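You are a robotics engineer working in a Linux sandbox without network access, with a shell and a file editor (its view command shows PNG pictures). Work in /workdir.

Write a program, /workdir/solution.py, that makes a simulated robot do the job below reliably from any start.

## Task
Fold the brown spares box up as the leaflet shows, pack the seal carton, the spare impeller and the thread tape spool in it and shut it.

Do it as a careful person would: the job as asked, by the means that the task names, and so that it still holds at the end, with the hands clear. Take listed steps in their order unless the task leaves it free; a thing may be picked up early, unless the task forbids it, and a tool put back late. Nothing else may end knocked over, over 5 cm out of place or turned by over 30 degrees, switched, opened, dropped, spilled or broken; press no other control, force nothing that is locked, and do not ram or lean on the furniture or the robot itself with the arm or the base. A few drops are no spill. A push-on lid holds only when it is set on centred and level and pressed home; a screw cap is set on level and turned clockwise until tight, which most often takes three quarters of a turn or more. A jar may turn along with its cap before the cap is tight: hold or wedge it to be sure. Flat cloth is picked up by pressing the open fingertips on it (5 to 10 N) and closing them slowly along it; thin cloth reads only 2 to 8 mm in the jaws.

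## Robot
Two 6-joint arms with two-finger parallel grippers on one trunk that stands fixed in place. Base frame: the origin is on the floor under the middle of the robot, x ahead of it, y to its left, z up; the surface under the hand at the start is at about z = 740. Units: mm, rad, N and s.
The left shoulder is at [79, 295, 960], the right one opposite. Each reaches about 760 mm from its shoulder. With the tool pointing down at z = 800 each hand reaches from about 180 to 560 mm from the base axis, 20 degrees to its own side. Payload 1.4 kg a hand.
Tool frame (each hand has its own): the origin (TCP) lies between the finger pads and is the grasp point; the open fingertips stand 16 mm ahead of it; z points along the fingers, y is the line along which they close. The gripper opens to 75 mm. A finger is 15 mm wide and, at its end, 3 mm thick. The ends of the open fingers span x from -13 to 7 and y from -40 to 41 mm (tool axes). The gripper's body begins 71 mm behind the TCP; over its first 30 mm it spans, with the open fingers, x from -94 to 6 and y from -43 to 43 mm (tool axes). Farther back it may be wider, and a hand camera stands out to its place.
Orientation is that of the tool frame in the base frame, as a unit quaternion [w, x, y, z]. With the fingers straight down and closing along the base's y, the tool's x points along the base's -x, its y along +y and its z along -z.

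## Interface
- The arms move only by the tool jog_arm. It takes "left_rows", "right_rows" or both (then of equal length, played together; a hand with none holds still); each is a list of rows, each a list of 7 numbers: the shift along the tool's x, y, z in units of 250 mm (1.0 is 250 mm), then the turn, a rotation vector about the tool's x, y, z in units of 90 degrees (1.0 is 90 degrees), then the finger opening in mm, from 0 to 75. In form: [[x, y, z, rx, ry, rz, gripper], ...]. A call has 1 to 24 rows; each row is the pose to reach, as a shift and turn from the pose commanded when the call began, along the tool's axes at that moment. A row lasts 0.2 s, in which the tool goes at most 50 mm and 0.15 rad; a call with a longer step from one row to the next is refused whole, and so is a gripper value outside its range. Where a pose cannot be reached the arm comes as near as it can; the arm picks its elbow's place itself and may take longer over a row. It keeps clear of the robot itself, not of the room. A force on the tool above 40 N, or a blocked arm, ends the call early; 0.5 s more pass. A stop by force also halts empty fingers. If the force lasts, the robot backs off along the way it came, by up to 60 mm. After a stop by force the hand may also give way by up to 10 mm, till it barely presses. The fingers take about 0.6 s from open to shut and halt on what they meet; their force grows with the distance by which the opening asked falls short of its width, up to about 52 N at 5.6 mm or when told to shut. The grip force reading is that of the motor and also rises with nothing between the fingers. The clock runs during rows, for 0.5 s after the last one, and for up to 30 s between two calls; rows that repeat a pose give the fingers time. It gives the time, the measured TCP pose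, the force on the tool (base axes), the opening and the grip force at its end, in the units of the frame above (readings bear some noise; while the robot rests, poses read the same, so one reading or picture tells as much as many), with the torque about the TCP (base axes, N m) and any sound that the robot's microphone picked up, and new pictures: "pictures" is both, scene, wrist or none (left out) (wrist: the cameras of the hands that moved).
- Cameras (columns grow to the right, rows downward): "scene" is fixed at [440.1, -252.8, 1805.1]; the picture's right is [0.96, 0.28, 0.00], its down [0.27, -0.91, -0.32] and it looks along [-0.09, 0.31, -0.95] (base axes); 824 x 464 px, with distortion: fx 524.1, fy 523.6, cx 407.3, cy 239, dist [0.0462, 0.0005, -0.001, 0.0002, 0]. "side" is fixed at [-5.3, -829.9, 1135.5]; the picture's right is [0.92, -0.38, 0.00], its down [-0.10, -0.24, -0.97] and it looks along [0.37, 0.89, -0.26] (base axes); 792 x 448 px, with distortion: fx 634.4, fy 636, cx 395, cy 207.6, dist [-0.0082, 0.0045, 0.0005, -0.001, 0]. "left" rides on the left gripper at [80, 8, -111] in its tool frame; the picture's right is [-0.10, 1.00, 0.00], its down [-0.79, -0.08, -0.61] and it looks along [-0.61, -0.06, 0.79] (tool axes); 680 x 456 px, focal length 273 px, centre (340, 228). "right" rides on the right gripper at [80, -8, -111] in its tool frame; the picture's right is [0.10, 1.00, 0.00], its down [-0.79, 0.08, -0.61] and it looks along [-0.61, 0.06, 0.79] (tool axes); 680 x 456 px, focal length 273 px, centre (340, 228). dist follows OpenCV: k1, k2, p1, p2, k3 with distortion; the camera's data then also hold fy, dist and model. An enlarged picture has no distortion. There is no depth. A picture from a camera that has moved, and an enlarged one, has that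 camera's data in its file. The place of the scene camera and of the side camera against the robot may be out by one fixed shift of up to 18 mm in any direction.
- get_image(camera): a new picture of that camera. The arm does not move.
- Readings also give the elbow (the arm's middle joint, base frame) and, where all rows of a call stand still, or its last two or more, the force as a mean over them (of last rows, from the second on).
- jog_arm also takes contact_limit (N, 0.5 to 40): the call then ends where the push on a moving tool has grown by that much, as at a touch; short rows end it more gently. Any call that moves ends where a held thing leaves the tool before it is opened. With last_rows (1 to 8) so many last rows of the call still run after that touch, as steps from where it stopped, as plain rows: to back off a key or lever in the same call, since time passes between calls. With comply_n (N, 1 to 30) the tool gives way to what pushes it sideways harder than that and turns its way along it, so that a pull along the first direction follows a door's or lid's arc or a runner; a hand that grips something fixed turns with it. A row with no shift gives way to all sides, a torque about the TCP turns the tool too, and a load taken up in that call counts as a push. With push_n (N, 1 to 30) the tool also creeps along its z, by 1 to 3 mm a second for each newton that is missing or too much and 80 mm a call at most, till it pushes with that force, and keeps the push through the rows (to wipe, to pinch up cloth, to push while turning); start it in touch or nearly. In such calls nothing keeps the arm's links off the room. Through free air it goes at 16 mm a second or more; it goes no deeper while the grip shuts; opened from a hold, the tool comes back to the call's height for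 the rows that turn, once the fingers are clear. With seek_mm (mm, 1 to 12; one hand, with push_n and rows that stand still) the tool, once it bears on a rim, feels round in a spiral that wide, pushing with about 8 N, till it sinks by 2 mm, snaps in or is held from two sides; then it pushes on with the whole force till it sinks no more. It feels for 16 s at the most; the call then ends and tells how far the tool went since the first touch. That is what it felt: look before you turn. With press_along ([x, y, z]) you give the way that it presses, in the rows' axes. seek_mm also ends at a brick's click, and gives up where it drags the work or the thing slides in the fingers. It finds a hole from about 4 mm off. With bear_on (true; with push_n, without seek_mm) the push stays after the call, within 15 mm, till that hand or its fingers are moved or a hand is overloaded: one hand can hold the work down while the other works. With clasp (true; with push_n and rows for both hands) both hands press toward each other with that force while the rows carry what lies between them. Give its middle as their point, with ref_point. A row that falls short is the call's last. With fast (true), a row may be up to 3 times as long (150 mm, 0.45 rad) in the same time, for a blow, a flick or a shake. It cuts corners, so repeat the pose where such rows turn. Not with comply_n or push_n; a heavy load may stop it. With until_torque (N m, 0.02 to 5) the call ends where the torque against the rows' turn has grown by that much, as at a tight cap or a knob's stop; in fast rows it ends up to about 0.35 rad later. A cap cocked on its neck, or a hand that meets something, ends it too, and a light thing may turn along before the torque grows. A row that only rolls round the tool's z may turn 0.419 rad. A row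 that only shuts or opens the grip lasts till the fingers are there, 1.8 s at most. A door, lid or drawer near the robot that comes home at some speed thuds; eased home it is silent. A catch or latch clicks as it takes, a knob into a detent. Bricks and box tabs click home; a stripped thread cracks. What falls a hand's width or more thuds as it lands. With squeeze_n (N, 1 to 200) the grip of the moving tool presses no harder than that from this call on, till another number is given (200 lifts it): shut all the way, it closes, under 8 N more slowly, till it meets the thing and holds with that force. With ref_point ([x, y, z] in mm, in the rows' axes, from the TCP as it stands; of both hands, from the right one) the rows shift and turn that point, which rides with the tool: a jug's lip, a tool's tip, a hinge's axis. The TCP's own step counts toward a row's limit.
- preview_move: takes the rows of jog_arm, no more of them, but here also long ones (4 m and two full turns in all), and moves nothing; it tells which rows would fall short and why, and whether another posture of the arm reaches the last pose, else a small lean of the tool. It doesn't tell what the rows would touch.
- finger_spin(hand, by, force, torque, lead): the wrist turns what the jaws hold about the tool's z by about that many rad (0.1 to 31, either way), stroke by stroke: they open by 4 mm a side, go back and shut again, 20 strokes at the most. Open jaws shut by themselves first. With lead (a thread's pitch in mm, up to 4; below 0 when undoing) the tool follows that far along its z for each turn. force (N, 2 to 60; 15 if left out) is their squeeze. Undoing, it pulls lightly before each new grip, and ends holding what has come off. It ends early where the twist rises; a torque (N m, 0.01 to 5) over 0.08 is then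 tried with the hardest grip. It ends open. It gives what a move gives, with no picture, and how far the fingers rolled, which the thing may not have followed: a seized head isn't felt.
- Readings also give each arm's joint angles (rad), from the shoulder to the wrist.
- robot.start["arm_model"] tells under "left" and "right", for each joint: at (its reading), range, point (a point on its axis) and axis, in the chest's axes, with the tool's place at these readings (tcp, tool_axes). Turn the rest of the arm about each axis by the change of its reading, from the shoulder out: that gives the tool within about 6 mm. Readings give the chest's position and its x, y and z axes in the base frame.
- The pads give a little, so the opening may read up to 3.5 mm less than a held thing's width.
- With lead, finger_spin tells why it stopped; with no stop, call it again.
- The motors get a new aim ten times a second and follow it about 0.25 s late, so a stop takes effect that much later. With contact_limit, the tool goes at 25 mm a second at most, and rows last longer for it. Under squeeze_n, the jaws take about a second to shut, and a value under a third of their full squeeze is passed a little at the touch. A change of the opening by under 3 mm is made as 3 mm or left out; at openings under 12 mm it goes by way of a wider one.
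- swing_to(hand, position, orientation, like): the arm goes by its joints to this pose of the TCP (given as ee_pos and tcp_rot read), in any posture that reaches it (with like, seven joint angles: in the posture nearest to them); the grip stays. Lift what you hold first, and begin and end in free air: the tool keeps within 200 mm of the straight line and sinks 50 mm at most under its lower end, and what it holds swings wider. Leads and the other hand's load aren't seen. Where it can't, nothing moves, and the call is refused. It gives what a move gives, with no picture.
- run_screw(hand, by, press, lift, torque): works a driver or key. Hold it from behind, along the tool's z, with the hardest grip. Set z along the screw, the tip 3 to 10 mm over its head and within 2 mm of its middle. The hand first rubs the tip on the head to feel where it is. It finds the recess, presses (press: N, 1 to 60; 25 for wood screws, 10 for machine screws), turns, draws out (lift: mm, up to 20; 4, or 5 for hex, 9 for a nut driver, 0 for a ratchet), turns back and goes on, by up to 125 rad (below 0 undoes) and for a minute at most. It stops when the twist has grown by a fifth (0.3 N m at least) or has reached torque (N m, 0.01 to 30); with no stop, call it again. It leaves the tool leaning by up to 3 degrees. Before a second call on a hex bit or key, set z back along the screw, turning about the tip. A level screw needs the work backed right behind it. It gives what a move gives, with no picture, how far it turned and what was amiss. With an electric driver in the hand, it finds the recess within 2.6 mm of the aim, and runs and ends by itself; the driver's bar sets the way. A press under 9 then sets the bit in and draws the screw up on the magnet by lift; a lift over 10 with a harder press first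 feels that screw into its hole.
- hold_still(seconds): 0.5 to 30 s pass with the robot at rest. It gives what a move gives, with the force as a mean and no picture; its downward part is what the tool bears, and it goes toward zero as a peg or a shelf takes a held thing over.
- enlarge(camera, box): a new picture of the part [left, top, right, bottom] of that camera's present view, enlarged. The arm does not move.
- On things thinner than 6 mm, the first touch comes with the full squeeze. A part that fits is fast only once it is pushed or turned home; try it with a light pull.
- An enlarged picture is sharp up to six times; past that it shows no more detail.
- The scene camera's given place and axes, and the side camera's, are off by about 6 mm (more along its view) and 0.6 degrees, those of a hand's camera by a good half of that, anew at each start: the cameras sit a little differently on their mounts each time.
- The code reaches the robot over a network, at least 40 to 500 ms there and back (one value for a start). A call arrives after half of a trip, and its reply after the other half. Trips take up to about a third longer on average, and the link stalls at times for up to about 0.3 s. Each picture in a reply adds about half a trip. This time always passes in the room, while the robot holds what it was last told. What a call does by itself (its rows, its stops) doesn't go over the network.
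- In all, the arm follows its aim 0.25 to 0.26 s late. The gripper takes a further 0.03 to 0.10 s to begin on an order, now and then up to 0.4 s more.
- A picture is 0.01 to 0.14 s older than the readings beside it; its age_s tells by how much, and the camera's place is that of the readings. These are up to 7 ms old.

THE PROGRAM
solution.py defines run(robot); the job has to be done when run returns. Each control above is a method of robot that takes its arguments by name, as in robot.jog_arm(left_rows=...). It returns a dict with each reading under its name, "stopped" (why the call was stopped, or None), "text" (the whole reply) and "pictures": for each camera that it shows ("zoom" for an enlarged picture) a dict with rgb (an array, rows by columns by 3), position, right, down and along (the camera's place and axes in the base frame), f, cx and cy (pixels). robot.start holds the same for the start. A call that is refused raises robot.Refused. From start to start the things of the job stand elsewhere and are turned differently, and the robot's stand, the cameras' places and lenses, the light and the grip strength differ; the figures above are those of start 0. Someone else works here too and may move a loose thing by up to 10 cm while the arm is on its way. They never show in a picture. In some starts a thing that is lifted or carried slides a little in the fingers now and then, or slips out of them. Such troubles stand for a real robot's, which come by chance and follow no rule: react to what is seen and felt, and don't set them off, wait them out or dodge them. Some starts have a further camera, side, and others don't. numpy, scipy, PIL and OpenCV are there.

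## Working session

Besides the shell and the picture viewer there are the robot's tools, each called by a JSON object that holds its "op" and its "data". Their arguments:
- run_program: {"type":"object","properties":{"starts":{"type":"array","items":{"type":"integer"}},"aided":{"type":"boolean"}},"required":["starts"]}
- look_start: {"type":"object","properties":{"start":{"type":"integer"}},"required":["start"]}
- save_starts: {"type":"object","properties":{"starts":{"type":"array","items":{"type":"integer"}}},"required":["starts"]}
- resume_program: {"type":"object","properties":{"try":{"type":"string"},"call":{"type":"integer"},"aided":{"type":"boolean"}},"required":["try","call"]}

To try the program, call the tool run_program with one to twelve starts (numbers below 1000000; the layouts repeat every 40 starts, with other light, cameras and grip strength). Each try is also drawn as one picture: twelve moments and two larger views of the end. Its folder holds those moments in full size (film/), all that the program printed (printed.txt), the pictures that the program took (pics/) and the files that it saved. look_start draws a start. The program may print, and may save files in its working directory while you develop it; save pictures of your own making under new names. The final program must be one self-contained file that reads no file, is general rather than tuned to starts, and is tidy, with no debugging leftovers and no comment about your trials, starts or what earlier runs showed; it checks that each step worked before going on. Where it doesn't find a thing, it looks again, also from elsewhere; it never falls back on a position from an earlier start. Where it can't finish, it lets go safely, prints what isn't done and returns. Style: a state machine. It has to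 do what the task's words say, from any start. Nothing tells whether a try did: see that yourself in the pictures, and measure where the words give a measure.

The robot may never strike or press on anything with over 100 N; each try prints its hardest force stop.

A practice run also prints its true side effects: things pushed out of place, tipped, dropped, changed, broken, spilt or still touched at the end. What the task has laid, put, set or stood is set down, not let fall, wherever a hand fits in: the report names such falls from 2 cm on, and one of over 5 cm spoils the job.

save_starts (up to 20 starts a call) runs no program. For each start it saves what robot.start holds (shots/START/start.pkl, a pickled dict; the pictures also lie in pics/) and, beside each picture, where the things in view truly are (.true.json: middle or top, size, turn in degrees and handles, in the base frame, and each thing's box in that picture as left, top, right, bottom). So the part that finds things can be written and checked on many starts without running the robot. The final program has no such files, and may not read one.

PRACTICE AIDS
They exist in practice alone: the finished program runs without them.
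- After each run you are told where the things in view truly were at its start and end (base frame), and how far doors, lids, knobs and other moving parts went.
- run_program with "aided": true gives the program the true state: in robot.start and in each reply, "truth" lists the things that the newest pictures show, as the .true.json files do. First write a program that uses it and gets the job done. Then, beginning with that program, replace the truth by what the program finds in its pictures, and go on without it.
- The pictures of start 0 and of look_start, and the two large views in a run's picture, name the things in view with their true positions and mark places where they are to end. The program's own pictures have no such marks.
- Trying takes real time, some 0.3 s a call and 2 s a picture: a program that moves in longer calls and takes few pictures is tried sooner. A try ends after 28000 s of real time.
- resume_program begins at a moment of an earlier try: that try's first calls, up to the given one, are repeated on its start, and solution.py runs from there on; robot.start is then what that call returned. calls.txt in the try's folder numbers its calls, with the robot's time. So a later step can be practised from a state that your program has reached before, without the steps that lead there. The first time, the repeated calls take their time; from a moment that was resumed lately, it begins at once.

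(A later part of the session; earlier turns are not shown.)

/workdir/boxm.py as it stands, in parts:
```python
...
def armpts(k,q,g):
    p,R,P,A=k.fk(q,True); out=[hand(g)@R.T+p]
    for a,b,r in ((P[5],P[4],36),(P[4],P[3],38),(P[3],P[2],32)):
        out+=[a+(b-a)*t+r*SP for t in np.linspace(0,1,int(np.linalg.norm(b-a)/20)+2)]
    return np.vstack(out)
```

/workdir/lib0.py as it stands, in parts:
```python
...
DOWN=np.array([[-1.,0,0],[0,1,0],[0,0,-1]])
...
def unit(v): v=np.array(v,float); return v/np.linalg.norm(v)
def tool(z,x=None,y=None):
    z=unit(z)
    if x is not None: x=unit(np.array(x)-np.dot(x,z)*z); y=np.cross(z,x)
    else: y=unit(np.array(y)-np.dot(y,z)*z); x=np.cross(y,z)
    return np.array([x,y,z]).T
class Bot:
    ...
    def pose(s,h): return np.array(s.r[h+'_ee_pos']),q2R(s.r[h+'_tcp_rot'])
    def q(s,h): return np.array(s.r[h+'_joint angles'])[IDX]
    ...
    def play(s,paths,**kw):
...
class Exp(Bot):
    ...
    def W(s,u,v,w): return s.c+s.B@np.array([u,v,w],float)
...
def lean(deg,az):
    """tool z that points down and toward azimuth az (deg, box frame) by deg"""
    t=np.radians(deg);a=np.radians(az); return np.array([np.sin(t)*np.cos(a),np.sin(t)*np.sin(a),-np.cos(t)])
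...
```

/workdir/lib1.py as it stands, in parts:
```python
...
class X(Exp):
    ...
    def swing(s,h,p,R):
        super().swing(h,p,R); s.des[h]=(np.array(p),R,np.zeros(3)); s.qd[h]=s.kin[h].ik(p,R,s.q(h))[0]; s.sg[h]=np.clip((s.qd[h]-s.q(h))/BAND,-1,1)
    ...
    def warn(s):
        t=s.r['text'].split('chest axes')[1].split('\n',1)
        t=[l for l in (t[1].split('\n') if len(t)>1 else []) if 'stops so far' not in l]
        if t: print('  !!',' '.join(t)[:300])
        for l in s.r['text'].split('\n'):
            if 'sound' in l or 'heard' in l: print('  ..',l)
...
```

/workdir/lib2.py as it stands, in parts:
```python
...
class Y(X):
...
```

```bash
cd /workdir && cat boxm.py vis.py tips.py solution.py mont.py dry.py
```

```text
from lib0 import *
def mir(h): return h+[(-x,y) for x,y in h[::-1]]
def flip(p,a=-1,b=1): return [(a*x,b*y) for x,y in p]
EAR=[(89.5,63),(139,63),(139,103),(129,122),(89.5,122)]
WING=[(82,128),(92,130.5),(99,135),(110,147),(128,179),(128,218),(82,236)]
SIDE=[(86.5,-63),(141.3,-63),(141.3,63),(86.5,63)]
# name: parent, point on hinge, outward direction, outline
PAN={'base':(None,None,None,mir([(86.5,-66.5),(86.5,66.5)])),
'R':('base',(86.5,0),(1,0),SIDE),'L':('base',(-86.5,0),(-1,0),flip(SIDE)),
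'RB':('R',(0,63),(0,1),EAR),'RF':('R',(0,-63),(0,-1),flip(EAR,1,-1)),'LB':('L',(0,63),(0,1),flip(EAR)),'LF':('L',(0,-63),(0,-1),flip(EAR,-1,-1)),
'F':('base',(0,-66.5),(0,-1),mir([(86.5,-66.5),(86.5,-121.5)])),'T':('F',(0,-121.5),(0,-1),mir([(84,-121.5),(82,-128.4)])),
'I':('T',(0,-128.4),(0,-1),mir([(82,-128.4),(79.5,-181),(66,-181),(66,-184),(29,-184),(29,-181)])),
'B':('base',(0,66.5),(0,1),mir([(86,66.5),(86,121.6)])),'lid':('B',(0,121.6),(0,1),mir([(82,121.6),(82,244.7)])),
'flap':('lid',(0,244.7),(0,1),mir([(75.5,244.7),(64,290.6)])),'RW':('lid',(82,0),(1,0),WING),'LW':('lid',(-82,0),(-1,0),flip(WING))}
def poses(ang):
    T={}
    for n,(par,p,o,_) in PAN.items():
        if par is None: T[n]=(np.eye(3),np.zeros(3)); continue
        R=axrot(np.cross([*o,0],Z),np.radians(ang.get(n,0))); p=np.array([*p,1.5]); R0,t0=T[par]; T[n]=(R0@R,R0@(p-R@p)+t0)
    return T
def fill(poly,step=4):
    P=np.array(poly,'f4'); g=np.mgrid[P[:,0].min():P[:,0].max():step,P[:,1].min():P[:,1].max():step].reshape(2,-1).T
    g=g[[cv2.pointPolygonTest(P,tuple(map(float,x)),False)>=0 for x in g]]
    e=[a+(b-a)*t for a,b in zip(P,np.roll(P,-1,0)) for t in np.linspace(0,1,int(np.linalg.norm(b-a)/2)+2)]
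    return np.vstack([g.reshape(-1,2),e])
FILL={n:fill(v[3]) for n,v in PAN.items()}
def cloud(ang): return {n:np.c_[FILL[n],np.full(len(FILL[n]),1.5)]@R.T+t for n,(R,t) in poses(ang).items()}
def boxpts(lo,hi,st=8):
    g=np.stack(np.meshgrid(*[np.linspace(a,b,int((b-a)/st)+2) for a,b in zip(lo,hi)]),-1).reshape(-1,3)
    return g[((g==lo)|(g==hi)).any(1)]
FP=fill([(6,16),(-5,16),(-47,-27),(-67,-39),(-95,-47),(-95,-54),(6,-54)],4)
FT=np.interp(-FP[:,1],[-16,10,53],[2,7,23])
CYL=np.array([(-43+30*np.cos(a),30*np.sin(a),z) for a in np.linspace(0,6.28,20) for z in range(-150,-84,8)])
REST=np.vstack([CYL,boxpts([75,-22,-133],[103,22,-103]),boxpts([-20,-8,-128],[75,8,-114])])
def hand(g):
    f=[np.c_[FP[:,0],s*(g/2+k*FT),FP[:,1]] for s in(-1,1) for k in(0,1)]; w=max(42,g/2+24)
    return np.vstack(f+[boxpts([-95,-42,-85],[8,42,-54]),REST])
def sph(n=40):
    i=np.arange(n)+.5; z=1-2*i/n; a=i*2.39996; return np.c_[np.sqrt(1-z*z)*np.cos(a),np.sqrt(1-z*z)*np.sin(a),z]
SP=sph()
def armpts(k,q,g):
    p,R,P,A=k.fk(q,True); out=[hand(g)@R.T+p]
    for a,b,r in ((P[5],P[4],36),(P[4],P[3],38),(P[3],P[2],32)):
        out+=[a+(b-a)*t+r*SP for t in np.linspace(0,1,int(np.linalg.norm(b-a)/20)+2)]
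    return np.vstack(out)
from boxm import *
from scipy.ndimage import map_coordinates
from tips import tipfind
from scipy.optimize import least_squares
class View:
    def __init__(s,P):
        s.rgb=P['rgb']; s.C=np.array([P['right'],P['down'],P['along']],float); s.C=Rot.from_matrix(s.C).as_matrix(); s.pos=np.array(P['position'],float)
        s.f=np.array([P['f'],P.get('fy',P['f'])]); s.c=np.array([P['cx'],P['cy']])-.5; s.k=P.get('dist'); s.mask=None
        im=cv2.GaussianBlur(s.rgb.astype('f4'),(0,0),.8); s.card=im[...,0]-im[...,2]; s.val=im.max(2)
    def pix(s,d):
        ab=d[...,:2]/np.maximum(d[...,2:],1)
        if s.k is not None:
            r2=(ab**2).sum(-1,keepdims=True); a,b=ab[...,:1],ab[...,1:]; k=s.k
            ab=ab*(1+k[0]*r2+k[1]*r2*r2)+np.concatenate([2*k[2]*a*b+k[3]*(r2+2*a*a),k[2]*(r2+2*b*b)+2*k[3]*a*b],-1)
        return ab*s.f+s.c
    def proj(s,X): return s.pix((X-s.pos)@s.C.T)
def mount(P,p,R):
    """true camera place in the tool frame, from the open fingertips"""
    v=View(P); C=v.C@R; c=R.T@(v.pos-p); T=np.array([[5.7,-39.55,16.5],[5.7,39.55,16.5]])
    pr=lambda c: v.pix((T-c)@C.T)
    f=[tipfind(P['rgb'],u) for u in pr(c)]; uv=np.array([x[0] for x in f])-.5*0
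    r=least_squares(lambda c:(pr(c)+.5-uv).ravel(),c)
    return r.x-c,np.abs(r.fun).max(),min(x[1] for x in f)
def samples(step=5):
    out={}
    for n,v in PAN.items():
        P=np.array(v[3],float); Q=np.roll(P,-1,0); sg=np.sign(np.sum(P[:,0]*Q[:,1]-P[:,1]*Q[:,0])); r=[]
        for a,b in zip(P,Q):
            L=np.linalg.norm(b-a); d=(b-a)/L
            if L>6: r+=[[*(a+d*t),sg*d[1],-sg*d[0]] for t in np.linspace(3,L-3,int(L/step)+1)]
        out[n]=np.array(r)
    return out
SAMP=samples()
def handmask(v,g,grow=7):
    p,R=v.tool; m=np.zeros(v.rgb.shape[:2],'u1')
    for sg in(-1,1):
        pts=np.array([(x,sg*(g/2+y),z) for x,y,z in [(6,0,16),(6,3,16),(-5,0,16),(-47,0,-27),(-95,0,-47),(10,30,-35),(14,42,-58),(14,0,-58),(-95,40,-54),(10,42,-85)]])
        cv2.fillConvexPoly(m,cv2.convexHull(v.proj(pts@R.T+p).astype('i4')),1)
    pts=np.array([(x,y,z) for x in(-95,14) for y in(-60,60) for z in(-54,-100)]); cv2.fillConvexPoly(m,cv2.convexHull(v.proj(pts@R.T+p).clip(-3000,3000).astype('i4')),1)
    return cv2.dilate(m,np.ones((2*grow+1,2*grow+1)))
def outline(v,Rb,tb,ang):
    """visible silhouette samples: panel name list, panel-frame points, normals in the picture"""
    T=poses(ang); eye=Rb.T@(v.pos-tb); H,W=v.card.shape; m=np.zeros((H,W),'u1'); rows=[]
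    for i,(n,(R,t)) in enumerate(T.items()):
        z=3. if (R.T@(eye-t))[2]>1.5 else 0.; w=lambda xy: (np.c_[xy,np.full(len(xy),z)]@R.T+t)@Rb.T+tb
        d=(w(np.vstack([PAN[n][3]]))-v.pos)@v.C.T
        if d[:,2].max()<25: continue
        if d[:,2].min()<25:
            e=[]
            for a,b in zip(d,np.roll(d,-1,0)):
                if a[2]>=25: e.append(a)
                if (a[2]>=25)!=(b[2]>=25): e.append(a+(b-a)*(25-a[2])/(b[2]-a[2]))
            d=np.array(e)
        cv2.fillPoly(m,[(v.pix(d)*8).clip(-2e5,2e5).astype('i4')],1,shift=3)
        S=SAMP[n]; X=w(S[:,:2]); uv=v.proj(X); tg=v.proj(w(S[:,:2]+S[:,[3,2]]*[-1,1]))-uv; o=v.proj(w(S[:,:2]+S[:,2:]))-uv
        nr=np.c_[tg[:,1],-tg[:,0]]; nr/=np.linalg.norm(nr,axis=1,keepdims=True)+1e-9; sc=(nr*o).sum(1); nr*=np.sign(sc)[:,None]
        rows.append(np.c_[np.full(len(S),i),S[:,:2],np.full(len(S),z),uv,nr][((X-v.pos)@v.C[2]>30)&(np.abs(sc)>.12)])
    A=np.vstack(rows); A=A[(A[:,4]>6)&(A[:,4]<W-7)&(A[:,5]>6)&(A[:,5]<H-7)]
    at=lambda im,k: im[tuple(np.round(A[:,4:6]+k*A[:,6:]).astype(int)[:,::-1].T)]
    ok=(at(m,2.5)==0)&(at(m,5)==0)&(at(m,-3)==1)
    if v.mask is not None: ok&=at(v.mask,0)==0
    return A[ok]
def seek(v,A,rng):
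    k=np.arange(-rng-2,rng+3); P=A[:,None,4:6]+k[None,:,None]*A[:,None,6:]; co=[P[...,1],P[...,0]]
    c=map_coordinates(v.card,co,order=1,mode='nearest'); g=c[:,:-2]-c[:,2:]; g[:,[0,-1]]*=.999
    if v.mask is not None: g[map_coordinates(v.mask,co,order=0,mode='nearest')[:,1:-1]>0]=0
    k=k[1:-1]; sc=(g*np.exp(-.35*(k/rng)**2))[:,1:-1]; j=sc.argmax(1)+1; i=np.arange(len(A)); a,b,c=g[i,j-1],g[i,j],g[i,j+1]
    return k[j]+np.clip(.5*(a-c)/np.minimum(a-2*b+c,-1e-6),-.5,.5),b
def world(A,Rb,tb,ang):
    T=list(poses(ang).values()); R=np.array([x[0] for x in T])[A[:,0].astype(int)]; t=np.array([x[1] for x in T])[A[:,0].astype(int)]
    return (np.einsum('nij,nj->ni',R,A[:,1:4])+t)@Rb.T+tb
def fit(v,Rb,tb,ang,free=(),sd=(.06,12,15),ranges=(40,25,14,8,5,3,3),pivot=None):
    """box pose (Rb,tb) in the view's frame"""
    pv=tb if pivot is None else pivot; x=np.zeros(6+len(free)); S=np.r_[np.broadcast_to(sd[0],3),np.broadcast_to(sd[1],3),np.full(len(free),sd[2])]
    def st(x): Q=rv(x[:3]); return Q@Rb,Q@(tb-pv)+pv+x[3:6],{**ang,**{n:ang.get(n,0)+d for n,d in zip(free,x[6:])}}
    for rng in ranges:
        A=outline(v,*st(x))
        if len(A)<15: return None
        d,g=seek(v,A,rng); thr=max(6,.3*np.percentile(g,70)); ok=g>thr; B=A[ok]; d=d[ok]
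        if len(B)<15: return None
        J=np.array([((v.proj(world(B,*st(x+e)))-B[:,4:6])*B[:,6:]).sum(1) for e in np.diag(S*1e-3)]).T*1e3; y=np.zeros(len(x)); s=max(rng/4,.6)
        for k in (3,2,1,1,1):
            w=1/(1+((d-J@y)/(s*k))**2)**2/(s*s*6); Hs=J.T@(J*w[:,None])+np.eye(len(x)); y=np.linalg.solve(Hs,J.T@(w*d)-x/S)
        x=x+y*S; res=d-J@y
    inl=np.abs(res)<1.3
    return dict(R=st(x)[0],t=st(x)[1],ang=st(x)[2],n=int(inl.sum()),frac=inl.sum()/len(A),rms=res[inl].std(),A=A,sd=np.sqrt(np.diag(np.linalg.inv(Hs)))*S,pts=B[inl],uv=B[inl,4:6]+d[inl,None]*B[inl,6:])
def draw(v,f,sc=1):
    im=cv2.resize(np.clip(v.rgb[...,::-1]*(110/v.rgb.mean())**.7,0,255).astype('u1'),None,fx=sc,fy=sc)
    if f:
        for u in v.proj(world(f['A'],f['R'],f['t'],f['ang'])): cv2.circle(im,tuple(((u+.5)*sc-.5).round().astype(int).tolist()),1,(0,0,255),-1)
        for u in f['uv']: cv2.circle(im,tuple(((u+.5)*sc-.5).round().astype(int).tolist()),1,(0,255,255),-1)
    return im
if __name__=='__main__':
    import json,time
    I=[]
    for s in range(40):
        st=pickle.load(open(f'shots/{s}/start.pkl','rb')); b=[x for x in json.load(open(f'shots/{s}/pics/000_scene.true.json'))['things'] if x['name']=='brown spares box'][0]
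        h='left'; P=st['pictures'][h]; p,R=np.array(st[h+'_ee_pos']),q2R(st[h+'_tcp_rot']); dc,e,ct=mount(P,p,R); v=View(P); v.pos+=R@dc; v.tool=(p,R); v.mask=handmask(v,75)
        Rb=Rz(np.radians(b['yaw'])); tb=np.array([*b['centre'][:2],740.]); t0=time.time(); f=fit(v,Rb,tb,{},pivot=p)
        if f:
            Q=Rb@f['R'].T; tip=p+16*R[:,2]; print(s,dc,round(e,1),'n',f['n'],round(f['frac'],2),round(f['rms'],2),'rot',np.degrees(logr(Q)),'tip',Q@(tip-f['t'])+tb-tip,round(time.time()-t0,2))
        if s in(0,3,8,13,22,30): I.append(cv2.resize(draw(v,f),(520,349),interpolation=cv2.INTER_AREA))
    cv2.imwrite('m.png',np.vstack([np.hstack(I[:3]),np.hstack(I[3:])]))
import pickle,cv2,numpy as np
from kin import *
np.set_printoptions(precision=2,suppress=True,linewidth=200)
def tipfind(rgb,uv):
    x,y=int(uv[0])-25,int(uv[1])-20; w=cv2.resize(cv2.GaussianBlur(rgb[y:y+60,x:x+50].astype('f4'),(0,0),.6),None,fx=4,fy=4,interpolation=cv2.INTER_CUBIC).max(2)
    lo=np.percentile(w[-40:],15); hi=np.percentile(w[:60],30); m=(w<(lo+hi)/2).astype('u1')
    n,lab,stt,_=cv2.connectedComponentsWithStats(cv2.morphologyEx(m,cv2.MORPH_OPEN,np.ones((7,7))))
    k=1+np.argmax(stt[1:,4]); ys,xs=np.nonzero(lab==k); t=ys.min(); s=ys<t+8
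    return np.array([x+(xs[s].mean()+.5)/4-.5,y+(t+.5)/4-.5]),hi/lo
if __name__=='__main__':
  for h in('left','right'):
    out=[];ims=[]
    for s in range(40):
        st=pickle.load(open(f'shots/{s}/start.pkl','rb')); P=st['pictures'][h]; R=q2R(st[h+'_tcp_rot']); p=np.array(st[h+'_ee_pos'])
        C=np.array([P['right'],P['down'],P['along']])@R; c=R.T@(P['position']-p); row=[]; ok=True; im=[]
        for sg in(-1,1):
            d=C@([5,sg*38.5,16]-c); uv=d[:2]/d[2]*P['f']+[340,228]; t,ct=tipfind(P['rgb'],uv); row+=list(t-uv); ok&=ct>1.5 and abs(t-uv).max()<17
            g=cv2.getRectSubPix(P['rgb'],(48,60),(t[0],t[1]+20)).max(2).astype('f4'); im.append((g-np.percentile(g,10))/(np.percentile(g,70)-np.percentile(g,10)))
        if ok: out.append(row+list(c)); ims.append(np.hstack(im))
    out=np.array(out); print(h,len(out),np.median(out,0),out.mean(0),out.std(0),'width sd',(out[:,2]-out[:,0]).std(),(out[:,3]-out[:,1]).std())
    cv2.imwrite(f'/tmp/{h}.png',cv2.resize(np.clip(np.median(ims,0)*200,0,255).astype('u1'),None,fx=8,fy=8,interpolation=cv2.INTER_CUBIC))
  cv2.imwrite('m.png',np.hstack([cv2.imread(f'/tmp/{h}.png') for h in('left','right')]))
import sys; sys.path.insert(0,'/workdir')
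from lib2 import *
def run(robot):
    b=Y(robot); L='left'; H='right'
    b.swing('right',[300,-380,950],DOWN)
    b.sw(L,[-110,0,90],b.frame([0,0,0],[-1,0,0],[0,1,0],25)[1](0))
    for s,n in ((-1,'L'),(1,'R')):
        b.go(L,dict(t=[s*110,0,90],g=75))
        if b.prelift(L,[s*86.5,0,0],[s,0,0],[0,1,0],25) is None: return
    V=45
    b.go(L,dict(t=[-100,V+40,110],g=0))
    b.sw(H,[0,-100,120],b.frame([0,0,0],[1,0,0],[0,-1,0],36)[1](0))
    b.hold(H,0,-45,[0,-1,0])
    for s,n in ((-1,'L'),(1,'R')):
        at,RR,ax,fs=b.frame([s*86.5,V,0],[s,0,0],[0,1,0],36); b.dz[L]=0
        b.go(L,dict(t=at(40,100)+[0,30,0],R=RR(-5)),dict(t=at(68,30))); b.touch(L,*at(68,0),0)
        b.go(L,dict(t=at(66,6)),dict(t=at(42,9)),dict(t=at(32,22)),dict(t=at(15,32)),step=7); b.say('push',L,(at(0,20),90))
        for x in (0,-8,-14,-20):
            b.go(L,dict(t=at(x,34),R=RR(-5)),step=7); b.say(x,L)
        b.go(L,dict(t=at(20,40)),dict(t=at(25,100)+[0,30,0])); b.say('free')
    b.pic()
import sys,glob,cv2,numpy as np
d=sorted(glob.glob('runs/*'))[-1] if sys.argv[1]=='-' else glob.glob('runs/'+sys.argv[1]+'*')[0]
cols=int(sys.argv[2]); W=1560//cols; ims=[]
for pat in sys.argv[3:]:
    for f in sorted(glob.glob(d+'/'+pat+'.png')):
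        i=cv2.imread(f); i=cv2.resize(i,(W,int(W*.57)),interpolation=cv2.INTER_AREA)
        i=np.clip(i*(110/max(60,i.mean()))**.7,0,255).astype('u1')
        cv2.putText(i,f.split('/')[-1][:-4],(3,14),0,.5,(0,255,255)); ims.append(i)
while len(ims)%cols: ims.append(0*ims[0])
cv2.imwrite('m.png',np.vstack([np.hstack(ims[i:i+cols]) for i in range(0,len(ims),cols)]))
import sys,pickle,json,runpy,os,copy
from boxm import *
from scipy.spatial import cKDTree
import traceback
class Fake:
    Refused=RuntimeError
    def __init__(s,n):
        s.start=pickle.load(open(f'/workdir/shots/{n}/start.pkl','rb')); s.start['truth']=json.load(open(f'/workdir/shots/{n}/pics/000_scene.true.json'))['things']
        s.k={h:Kin(s.start,h) for h in('left','right')}; s.q={h:s.k[h].q0.copy() for h in s.k}; s.cmd={h:s.k[h].fk(s.q[h]) for h in s.k}; s.g={h:75 for h in s.k}
    def rep(s):
        r=dict(s.start); r['pictures']=dict(r['pictures'],zoom=r['pictures']['scene'])
        for h in s.k:
            p,R=s.k[h].fk(s.q[h]); p[2]=max(p[2],740-16*R[2,2]); r[h+'_ee_pos']=p; r[h+'_tcp_rot']=R2q(R); r[h+'_joint angles']=np.insert(s.q[h],2,0); r[h+'_finger_gap']=s.g[h]
        return r
    def to(s,h,p,R):
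        q,e=s.k[h].ik(p,R,s.q[h],200)
        if e>1: raise RuntimeError(f'unreachable {h} {p} {q} {e}')
        s.q[h]=q
    def swing_to(s,hand,position,orientation): s.cmd[hand]=(np.array(position),q2R(orientation)); s.to(hand,*s.cmd[hand]); return s.rep()
    def jog_arm(s,**k):
        for h in s.k:
            p0,R0=s.cmd[h]; prev=np.zeros(7)
            for r in k.get(h+'_rows',[]):
                r=np.array(r)
                assert np.linalg.norm(r[:3]-prev[:3])*250<50 and np.linalg.norm(logr(rv(r[3:6]*np.pi/2)@rv(prev[3:6]*np.pi/2).T))<.15, ('step',h,r-prev)
                prev=r; s.cmd[h]=(p0+R0@r[:3]*250,R0@rv(r[3:6]*np.pi/2)); s.to(h,*s.cmd[h]); s.g[h]=r[6]
        s.check(); return s.rep()
    def check(s):
        A={h:armpts(s.k[h],s.q[h],s.g[h]) for h in s.k}; d=cKDTree(A['left']).query(A['right'])[0].min(); a=np.vstack(list(A.values()))
        sh=np.hypot(np.maximum(a[:,0]-150,0),np.maximum(abs(a[:,2]-842)-23,0)).min()
        if d<25 or sh<15:
            ln=[f.lineno for f in traceback.extract_stack() if f.filename.endswith(('solution.py','lib2.py'))]; print(f'close: hands {d:.0f} shelf {sh:.0f} line',ln,file=sys.stderr)
    def __getattr__(s,n): return lambda **k: s.rep()
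if __name__=='__main__':
    os.makedirs('/tmp/dry',exist_ok=True); os.chdir('/tmp/dry')
    import io,contextlib
    f=io.StringIO()
    with contextlib.redirect_stdout(f): runpy.run_path('/workdir/solution.py')['run'](Fake(int(sys.argv[1])))
    print('dry ok', [l[:200] for l in f.getvalue().split('\n') if 'IK' in l or 'unreach' in l])
```

View /workdir/start0/pics/000_scene.png

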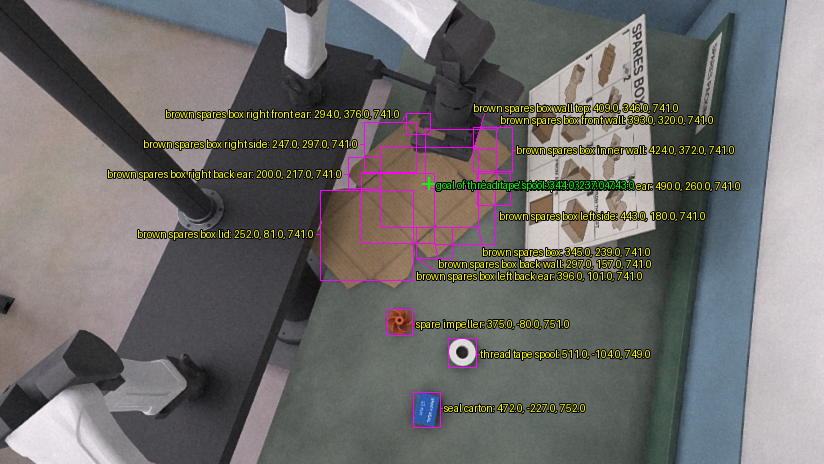

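View /workdir/shots/13/pics/000_side.png

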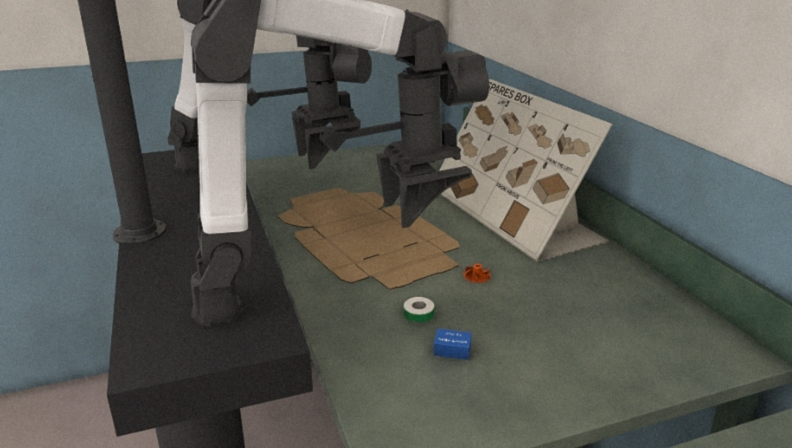

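```bash
cd /workdir && ls runs/026*; ls runs/026*/pics | head -20; cat runs/026*/printed.txt | tail -30; python3 -c "
import json
d=json.load(open('shots/13/pics/000_scene.true.json'))
for t in d['things']: print(t)
"; nproc; free -g
```

```text
calls.txt
e00_scene.png
e00_side.png
film
film.png
pics
printed.txt
solution.py
000_left.json
000_left.png
000_right.json
000_right.png
000_scene.json
000_scene.png
000_side.json
000_side.png
001_scene.json
001_scene.png
002_zoom.json
002_zoom.png
003_zoom.json
003_zoom.png
025_side.json
025_side.png
026_scene.json
026_scene.png
032_side.json
032_side.png
0  box [406.  45.] 13.0 tilt 0 {} | l tip[-132.8   31.1  197.3] F[-1.  -0.1 -0.6] | r tip[-153.3 -317.8  224.6] F[-0.8 -0.2 -0.3]
level -2.0 -0.53 -0.54 -0.37 -0.24 -0.24
A {'L': 21.0} [402.  43.] 13.0 [-78.8   4.3   2.5] F[-2.4  1.  16.2] g55.9/7.1
B {'L': 10.5} [402.  43.] 13.0 [-80.8   3.4   5.5] F[-2.6  1.2 10.6] g45.2/0.0
free {} [402.  43.] 13.0
level -3.5 -0.5 -0.64 -0.32 -0.12 -0.12
A {} [402.  44.] 13.0 [82.9  3.2 -0.4] F[ 1.5 -1.  13.2] g48.8/0.2
level -4.0 -0.46 -0.61 -0.63 -0.24 -0.24
A {} [400.  45.] 14.0 [85.2 -0.1 -0.4] F[ 1.8 -2.5 11.8] g47.5/0.0
level -4.0 -0.62 -0.61 -0.4 -0.15 -0.15
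A {} [397.  45.] 14.0 [86.5  3.9 -0.5] F[ 1.3 -1.  12.4] g46.8/0.1
{'name': 'brown spares box', 'centre': [406.0, 45.0, 741.0], 'size': [173.0, 133.0, 3.0], 'yaw': 13.0, 'tilt': 0, 'foot_top_z': [740.0, 743.0], 'box': [333, 215, 414, 306]}
{'name': 'seal carton', 'centre': [405.0, -351.0, 752.0], 'size': [55.0, 40.0, 24.0], 'yaw': 149.0, 'tilt': 0, 'foot_top_z': [740.0, 764.0], 'box': [584, 260, 625, 302]}
{'name': 'brown spares box inside', 'top': [406.0, 47.0, 743.0], 'size': [146.0, 96.0], 'yaw': 13.0}
{'name': 'spare impeller', 'centre': [544.0, -158.0, 751.0], 'size': [52.0, 52.0, 22.0], 'yaw': 3.0, 'tilt': 0, 'foot_top_z': [740.0, 762.0], 'box': [480, 178, 509, 207]}
{'name': 'thread tape spool', 'centre': [392.0, -239.0, 749.0], 'size': [54.0, 54.0, 18.0], 'yaw': 73.0, 'tilt': 0, 'foot_top_z': [740.0, 758.0], 'box': [520, 263, 554, 297]}
{'name': 'brown spares box left side', 'centre': [295.0, 19.0, 741.0], 'moves': 'turns', 'axis': [-0.23, 0.97, 0.0], 'pivot': [322.0, 25.0, 741.0], 'now': -0.0, 'shut_open': [90.0, 0.0], 'box': [336, 297, 416, 338]}
{'name': 'brown spares box left back ear', 'centre': [274.0, 109.0, 741.0], 'handles': [[279.0, 134.0, 741.0]], 'moves': 'turns', 'axis': [0.97, 0.23, 0.0], 'pivot': [280.0, 80.0, 741.0], 'now': 0.0, 'shut_open': [90.0, 0.0], 'box': [299, 307, 337, 340]}
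{'name': 'brown spares box left front ear', 'centre': [317.0, -71.0, 741.0], 'handles': [[332.0, -91.0, 741.0]], 'moves': 'turns', 'axis': [-0.97, -0.23, 0.0], 'pivot': [309.0, -43.0, 741.0], 'now': -0.0, 'shut_open': [90.0, 0.0], 'box': [411, 296, 450, 329]}
{'name': 'brown spares box back wall', 'centre': [385.0, 137.0, 741.0], 'moves': 'turns', 'axis': [0.97, 0.23, 0.0], 'pivot': [391.0, 110.0, 741.0], 'now': -0.0, 'shut_open': [90.0, 0.0], 'box': [299, 295, 334, 309]}
{'name': 'brown spares box left lid wing', 'centre': [264.0, 203.0, 741.0], 'handles': [[243.0, 212.0, 741.0]], 'moves': 'turns', 'axis': [-0.23, 0.97, 0.0], 'pivot': [284.0, 205.0, 741.0], 'now': 0.0, 'shut_open': [90.0, 0.0], 'box': [229, 307, 297, 341]}
{'name': 'brown spares box front wall', 'centre': [428.0, -47.0, 741.0], 'moves': 'turns', 'axis': [-0.97, -0.23, 0.0], 'pivot': [422.0, -20.0, 741.0], 'now': -0.0, 'shut_open': [90.0, 0.0], 'box': [405, 199, 447, 298]}
{'name': 'brown spares box wall top', 'centre': [435.0, -77.0, 741.0], 'moves': 'turns', 'axis': [-0.97, -0.23, 0.0], 'pivot': [434.0, -73.0, 741.0], 'now': -0.0, 'shut_open': [90.0, 0.0], 'box': [434, 200, 450, 293]}
{'name': 'brown spares box lid', 'centre': [364.0, 224.0, 741.0], 'moves': 'turns', 'axis': [0.97, 0.23, 0.0], 'pivot': [378.0, 164.0, 741.0], 'now': -0.0, 'shut_open': [90.0, 0.0], 'box': [224, 265, 300, 314]}
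{'name': 'brown spares box inner wall', 'centre': [442.0, -106.0, 741.0], 'handles': [[446.0, -125.0, 741.0]], 'moves': 'turns', 'axis': [-0.97, -0.23, 0.0], 'pivot': [436.0, -80.0, 741.0], 'now': -0.0, 'shut_open': [90.0, 0.0], 'box': [438, 199, 482, 292]}
{'name': 'brown spares box right side', 'centre': [517.0, 71.0, 741.0], 'moves': 'turns', 'axis': [0.23, -0.97, 0.0], 'pivot': [490.0, 65.0, 741.0], 'now': -0.0, 'shut_open': [90.0, 0.0]}
{'name': 'brown spares box right back ear', 'centre': [496.0, 161.0, 741.0], 'handles': [[487.0, 183.0, 741.0]], 'moves': 'turns', 'axis': [0.97, 0.23, 0.0], 'pivot': [503.0, 133.0, 741.0], 'now': 0.0, 'shut_open': [90.0, 0.0]}
2
               total        used        free      shared  buff/cache   available
Mem:               3           0           3           0           0           3
Swap:              0           0           0
```

```bash
cd /workdir && cat > solution.py <<'EOF'
import sys; sys.path.insert(0,'/workdir')
from lib2 import *
from boxm import armpts
def jmove(b,h,q1,**kw):
    k=b.kin[h]; q0=k.ik(*b.cmd[h],b.q(h))[0]; n=int(np.abs(q1-q0).max()/.06)+2
    b.play({h:[(*k.fk(q0+(q1-q0)*i/n),75) for i in list(range(1,n+1))+[n,n]]},**kw)
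def run(robot):
    b=Y(robot); rng=np.random.default_rng(1); out=[]
    c=b.W(0,40,0)
    for h,o,sg in(('left','right',1),('right','left',-1)):
        b.swing(o,[250,-sg*480,1000],DOWN); k=b.kin[h]; base=np.array([60,sg*300,0.]); q=b.q(h)
        r=robot.get_image(camera=h); out.append((h,r['pictures'][h],b.q(h),b.pose(h),0))
        for i in range(22):
            for _ in range(3000):
                t=c+rng.uniform([-110,-150,45],[60,150,190]); az=np.degrees(np.arctan2(*(t-base)[1::-1]))
                z=lean(rng.uniform(0,38),az+rng.uniform(-80,80)); ca=np.radians(az+180+rng.uniform(-100,100)); R=tool(z,x=[np.cos(ca),np.sin(ca),0])
                cam=t+R@[80,0,-127]; al=R@[-.61,0,.79]
                if np.dot(unit(c-cam),al)<.88: continue
                q1,e=k.ik(t-16*z,R,q)
                if e>.5 or (q1<k.rng[:,0]+.1).any() or (q1>k.rng[:,1]-.1).any(): continue
                ok=True
                for a in np.linspace(.15,1,6):
                    P=armpts(k,q+(q1-q)*a,75)
                    if P[:,2].min()<775 or P[:,0].max()>c[0]+170 or np.hypot(np.maximum(P[:,0]-150,0),np.maximum(abs(P[:,2]-842)-23,0)).min()<25: ok=False;break
                if ok: break
            else: print('none'); continue
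            jmove(b,h,q1,pictures='wrist'); b.warn(); q=q1
            out.append((h,b.r['pictures'][h],b.q(h),b.pose(h),1))
    pickle.dump((robot.start,b.th,out),open('cal.pkl','wb'))
EOF
```

```text
(no output)
```

{"op": "run_program", "data": {"starts": [13,9], "aided": true}}

```text
start 13: the program ran to its end; ended at 256 s after 71 calls; force stops 0; side effects: none; picture: runs/027_start13/film.png
truly, at the start (base frame, mm): brown spares box middle [406.0, 45.0, 741.0], turned 13.0 degrees; seal carton middle [405.0, -351.0, 752.0], turned 149.0 degrees; brown spares box inside top [406.0, 47.0, 743.0], turned 13.0 degrees; spare impeller middle [544.0, -158.0, 751.0], turned 3.0 degrees; thread tape spool middle [392.0, -239.0, 749.0], turned 73.0 degrees; brown spares box left side middle [295.0, 19.0, 741.0], turned to -0.0 degrees (shut 90.0, open 0.0); brown spares box left back ear middle [274.0, 109.0, 741.0], turned to 0.0 degrees (shut 90.0, open 0.0); brown spares box left front ear middle [317.0, -71.0, 741.0], turned to -0.0 degrees (shut 90.0, open 0.0); brown spares box back wall middle [385.0, 137.0, 741.0], turned to -0.0 degrees (shut 90.0, open 0.0); brown spares box left lid wing middle [264.0, 203.0, 741.0], turned to 0.0 degrees (shut 90.0, open 0.0); brown spares box front wall middle [428.0, -47.0, 741.0], turned to -0.0 degrees (shut 90.0, open 0.0); brown spares box wall top middle [435.0, -77.0, 741.0], turned to -0.0 degrees (shut 90.0, open 0.0); brown spares box lid middle [364.0, 224.0, 741.0], turned to -0.0 degrees (shut 90.0, open 0.0); brown spares box inner wall middle [442.0, -106.0, 741.0], turned to -0.0 degrees (shut 90.0, open 0.0); brown spares box right side middle [517.0, 71.0, 741.0], turned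 to -0.0 degrees (shut 90.0, open 0.0); brown spares box right back ear middle [496.0, 161.0, 741.0], turned to 0.0 degrees (shut 90.0, open 0.0)
truly, at the end (base frame, mm): brown spares box middle [406.0, 45.0, 741.0], turned 13.0 degrees; seal carton middle [405.0, -351.0, 752.0], turned 149.0 degrees; brown spares box inside top [406.0, 47.0, 743.0], turned 13.0 degrees; spare impeller middle [544.0, -158.0, 751.0], turned 3.0 degrees; thread tape spool middle [392.0, -239.0, 749.0], turned 73.0 degrees; brown spares box left side middle [295.0, 19.0, 741.0], turned to -0.0 degrees (shut 90.0, open 0.0); brown spares box left back ear middle [274.0, 109.0, 741.0], turned to 0.0 degrees (shut 90.0, open 0.0); brown spares box back wall middle [385.0, 137.0, 741.0], turned to -0.0 degrees (shut 90.0, open 0.0); brown spares box left front ear middle [317.0, -71.0, 741.0], turned to -0.0 degrees (shut 90.0, open 0.0); brown spares box left lid wing middle [264.0, 203.0, 741.0], turned to 0.0 degrees (shut 90.0, open 0.0); brown spares box lid middle [364.0, 224.0, 741.0], turned to -0.0 degrees (shut 90.0, open 0.0); brown spares box front wall middle [428.0, -47.0, 741.0], turned to -0.0 degrees (shut 90.0, open 0.0); brown spares box wall top middle [435.0, -77.0, 741.0], turned to -0.0 degrees (shut 90.0, open 0.0); brown spares box right side middle [517.0, 71.0, 741.0], turned to -0.0 degrees (shut 90.0, open 0.0); brown spares box right back ear middle [496.0, 161.0, 741.0], turned to 0.0 degrees (shut 90.0, open 0.0); brown spares box inner wall middle [442.0, -106.0, 741.0], turned to -0.0 degrees (shut 90.0, open 0.0)
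truly, parts that move: brown spares box left side turns from 90 (shut) to 0 (open) degrees: -0 at the start, -0 to -0 on the way, -0 at the end; brown spares box left back ear turns from 90 (shut) to 0 (open) degrees: 0 at the start, 0 to 0 on the way, 0 at the end; brown spares box left front ear turns from 90 (shut) to 0 (open) degrees: -0 at the start, -0 to -0 on the way, -0 at the end; brown spares box back wall turns from 90 (shut) to 0 (open) degrees: -0 at the start, -0 to -0 on the way, -0 at the end; brown spares box left lid wing turns from 90 (shut) to 0 (open) degrees: 0 at the start, 0 to 0 on the way, 0 at the end; brown spares box front wall turns from 90 (shut) to 0 (open) degrees: -0 at the start, -0 to -0 on the way, -0 at the end; brown spares box wall top turns from 90 (shut) to 0 (open) degrees: -0 at the start, -0 to -0 on the way, -0 at the end; brown spares box lid turns from 90 (shut) to 0 (open) degrees: -0 at the start, -0 to -0 on the way, -0 at the end
0  box [406.  45.] 13.0 tilt 0 {} | l tip[-132.8   31.1  197.3] F[-1.  -0.1 -0.6] | r tip[-153.3 -317.8  224.6] F[-0.8 -0.2 -0.3]

start 9: the program ran to its end; ended at 237 s after 66 calls; force stops 0; side effects: none; picture: runs/027_start9/film.png
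truly, at the start (base frame, mm): brown spares box middle [478.0, -11.0, 741.0], turned -10.0 degrees; seal carton middle [544.0, -282.0, 752.0], turned 18.0 degrees; brown spares box inside top [478.0, -9.0, 743.0], turned -10.0 degrees; spare impeller middle [428.0, -281.0, 751.0], turned -50.0 degrees; thread tape spool middle [641.0, -167.0, 749.0], turned -95.0 degrees; brown spares box left side middle [366.0, 10.0, 741.0], turned to -0.0 degrees (shut 90.0, open 0.0); brown spares box left back ear middle [382.0, 101.0, 741.0], turned to 0.0 degrees (shut 90.0, open 0.0); brown spares box left front ear middle [349.0, -81.0, 741.0], turned to -0.0 degrees (shut 90.0, open 0.0); brown spares box left lid wing middle [410.0, 191.0, 741.0], turned to 0.0 degrees (shut 90.0, open 0.0); brown spares box back wall middle [495.0, 82.0, 741.0], turned to -0.0 degrees (shut 90.0, open 0.0); brown spares box front wall middle [461.0, -103.0, 741.0], turned to -0.0 degrees (shut 90.0, open 0.0); brown spares box wall top middle [456.0, -134.0, 741.0], turned to -0.0 degrees (shut 90.0, open 0.0); brown spares box inner wall middle [450.0, -164.0, 741.0], turned to -0.0 degrees (shut 90.0, open 0.0); brown spares box lid middle [511.0, 170.0, 741.0], turned to -0.0 degrees (shut 90.0, open 0.0); brown spares box right side middle [590.0, -31.0, 741.0], turned to -0.0 degrees (shut 90.0, open 0.0); brown spares box right back ear middle [607.0, 60.0, 741.0], turned to 0.0 degrees (shut 90.0, open 0.0)
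truly, at the end (base frame, mm): brown spares box middle [478.0, -11.0, 741.0], turned -10.0 degrees; seal carton middle [544.0, -282.0, 752.0], turned 18.0 degrees; brown spares box inside top [478.0, -9.0, 743.0], turned -10.0 degrees; spare impeller middle [428.0, -281.0, 751.0], turned -50.0 degrees; thread tape spool middle [641.0, -167.0, 749.0], turned -95.0 degrees; brown spares box back wall middle [495.0, 82.0, 741.0], turned to -0.0 degrees (shut 90.0, open 0.0); brown spares box left back ear middle [382.0, 101.0, 741.0], turned to 0.0 degrees (shut 90.0, open 0.0); brown spares box left side middle [366.0, 10.0, 741.0], turned to -0.0 degrees (shut 90.0, open 0.0); brown spares box lid middle [511.0, 170.0, 741.0], turned to -0.0 degrees (shut 90.0, open 0.0); brown spares box left lid wing middle [410.0, 191.0, 741.0], turned to 0.0 degrees (shut 90.0, open 0.0); brown spares box right back ear middle [607.0, 60.0, 741.0], turned to 0.0 degrees (shut 90.0, open 0.0); brown spares box right lid wing middle [612.0, 154.0, 741.0], turned to 0.0 degrees (shut 90.0, open 0.0); brown spares box front wall middle [461.0, -103.0, 741.0], turned to -0.0 degrees (shut 90.0, open 0.0); brown spares box left front ear middle [349.0, -81.0, 741.0], turned to -0.0 degrees (shut 90.0, open 0.0); brown spares box right side middle [590.0, -31.0, 741.0], turned to -0.0 degrees (shut 90.0, open 0.0); brown spares box lid flap middle [526.0, 253.0, 741.0], turned to -0.0 degrees (shut 90.0, open 0.0)
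truly, parts that move: brown spares box left side turns from 90 (shut) to 0 (open) degrees: -0 at the start, -0 to -0 on the way, -0 at the end; brown spares box left back ear turns from 90 (shut) to 0 (open) degrees: 0 at the start, 0 to 0 on the way, 0 at the end; brown spares box left front ear turns from 90 (shut) to 0 (open) degrees: -0 at the start, -0 to -0 on the way, -0 at the end; brown spares box left lid wing turns from 90 (shut) to 0 (open) degrees: 0 at the start, 0 to 0 on the way, 0 at the end; brown spares box back wall turns from 90 (shut) to 0 (open) degrees: -0 at the start, -0 to -0 on the way, -0 at the end; brown spares box front wall turns from 90 (shut) to 0 (open) degrees: -0 at the start, -0 to -0 on the way, -0 at the end; brown spares box wall top turns from 90 (shut) to 0 (open) degrees: -0 at the start, -0 to -0 on the way, -0 at the end; brown spares box inner wall turns from 90 (shut) to 0 (open) degrees: -0 at the start, -0 to -0 on the way, -0 at the end
0  box [478. -11.] -10.0 tilt 0 {} | l tip[-208.9    0.9  197.8] F[ 0.1  0.4 -1. ] | r tip[-172.5 -530.6  252.7] F[-1.  -0.1 -0.1]
```

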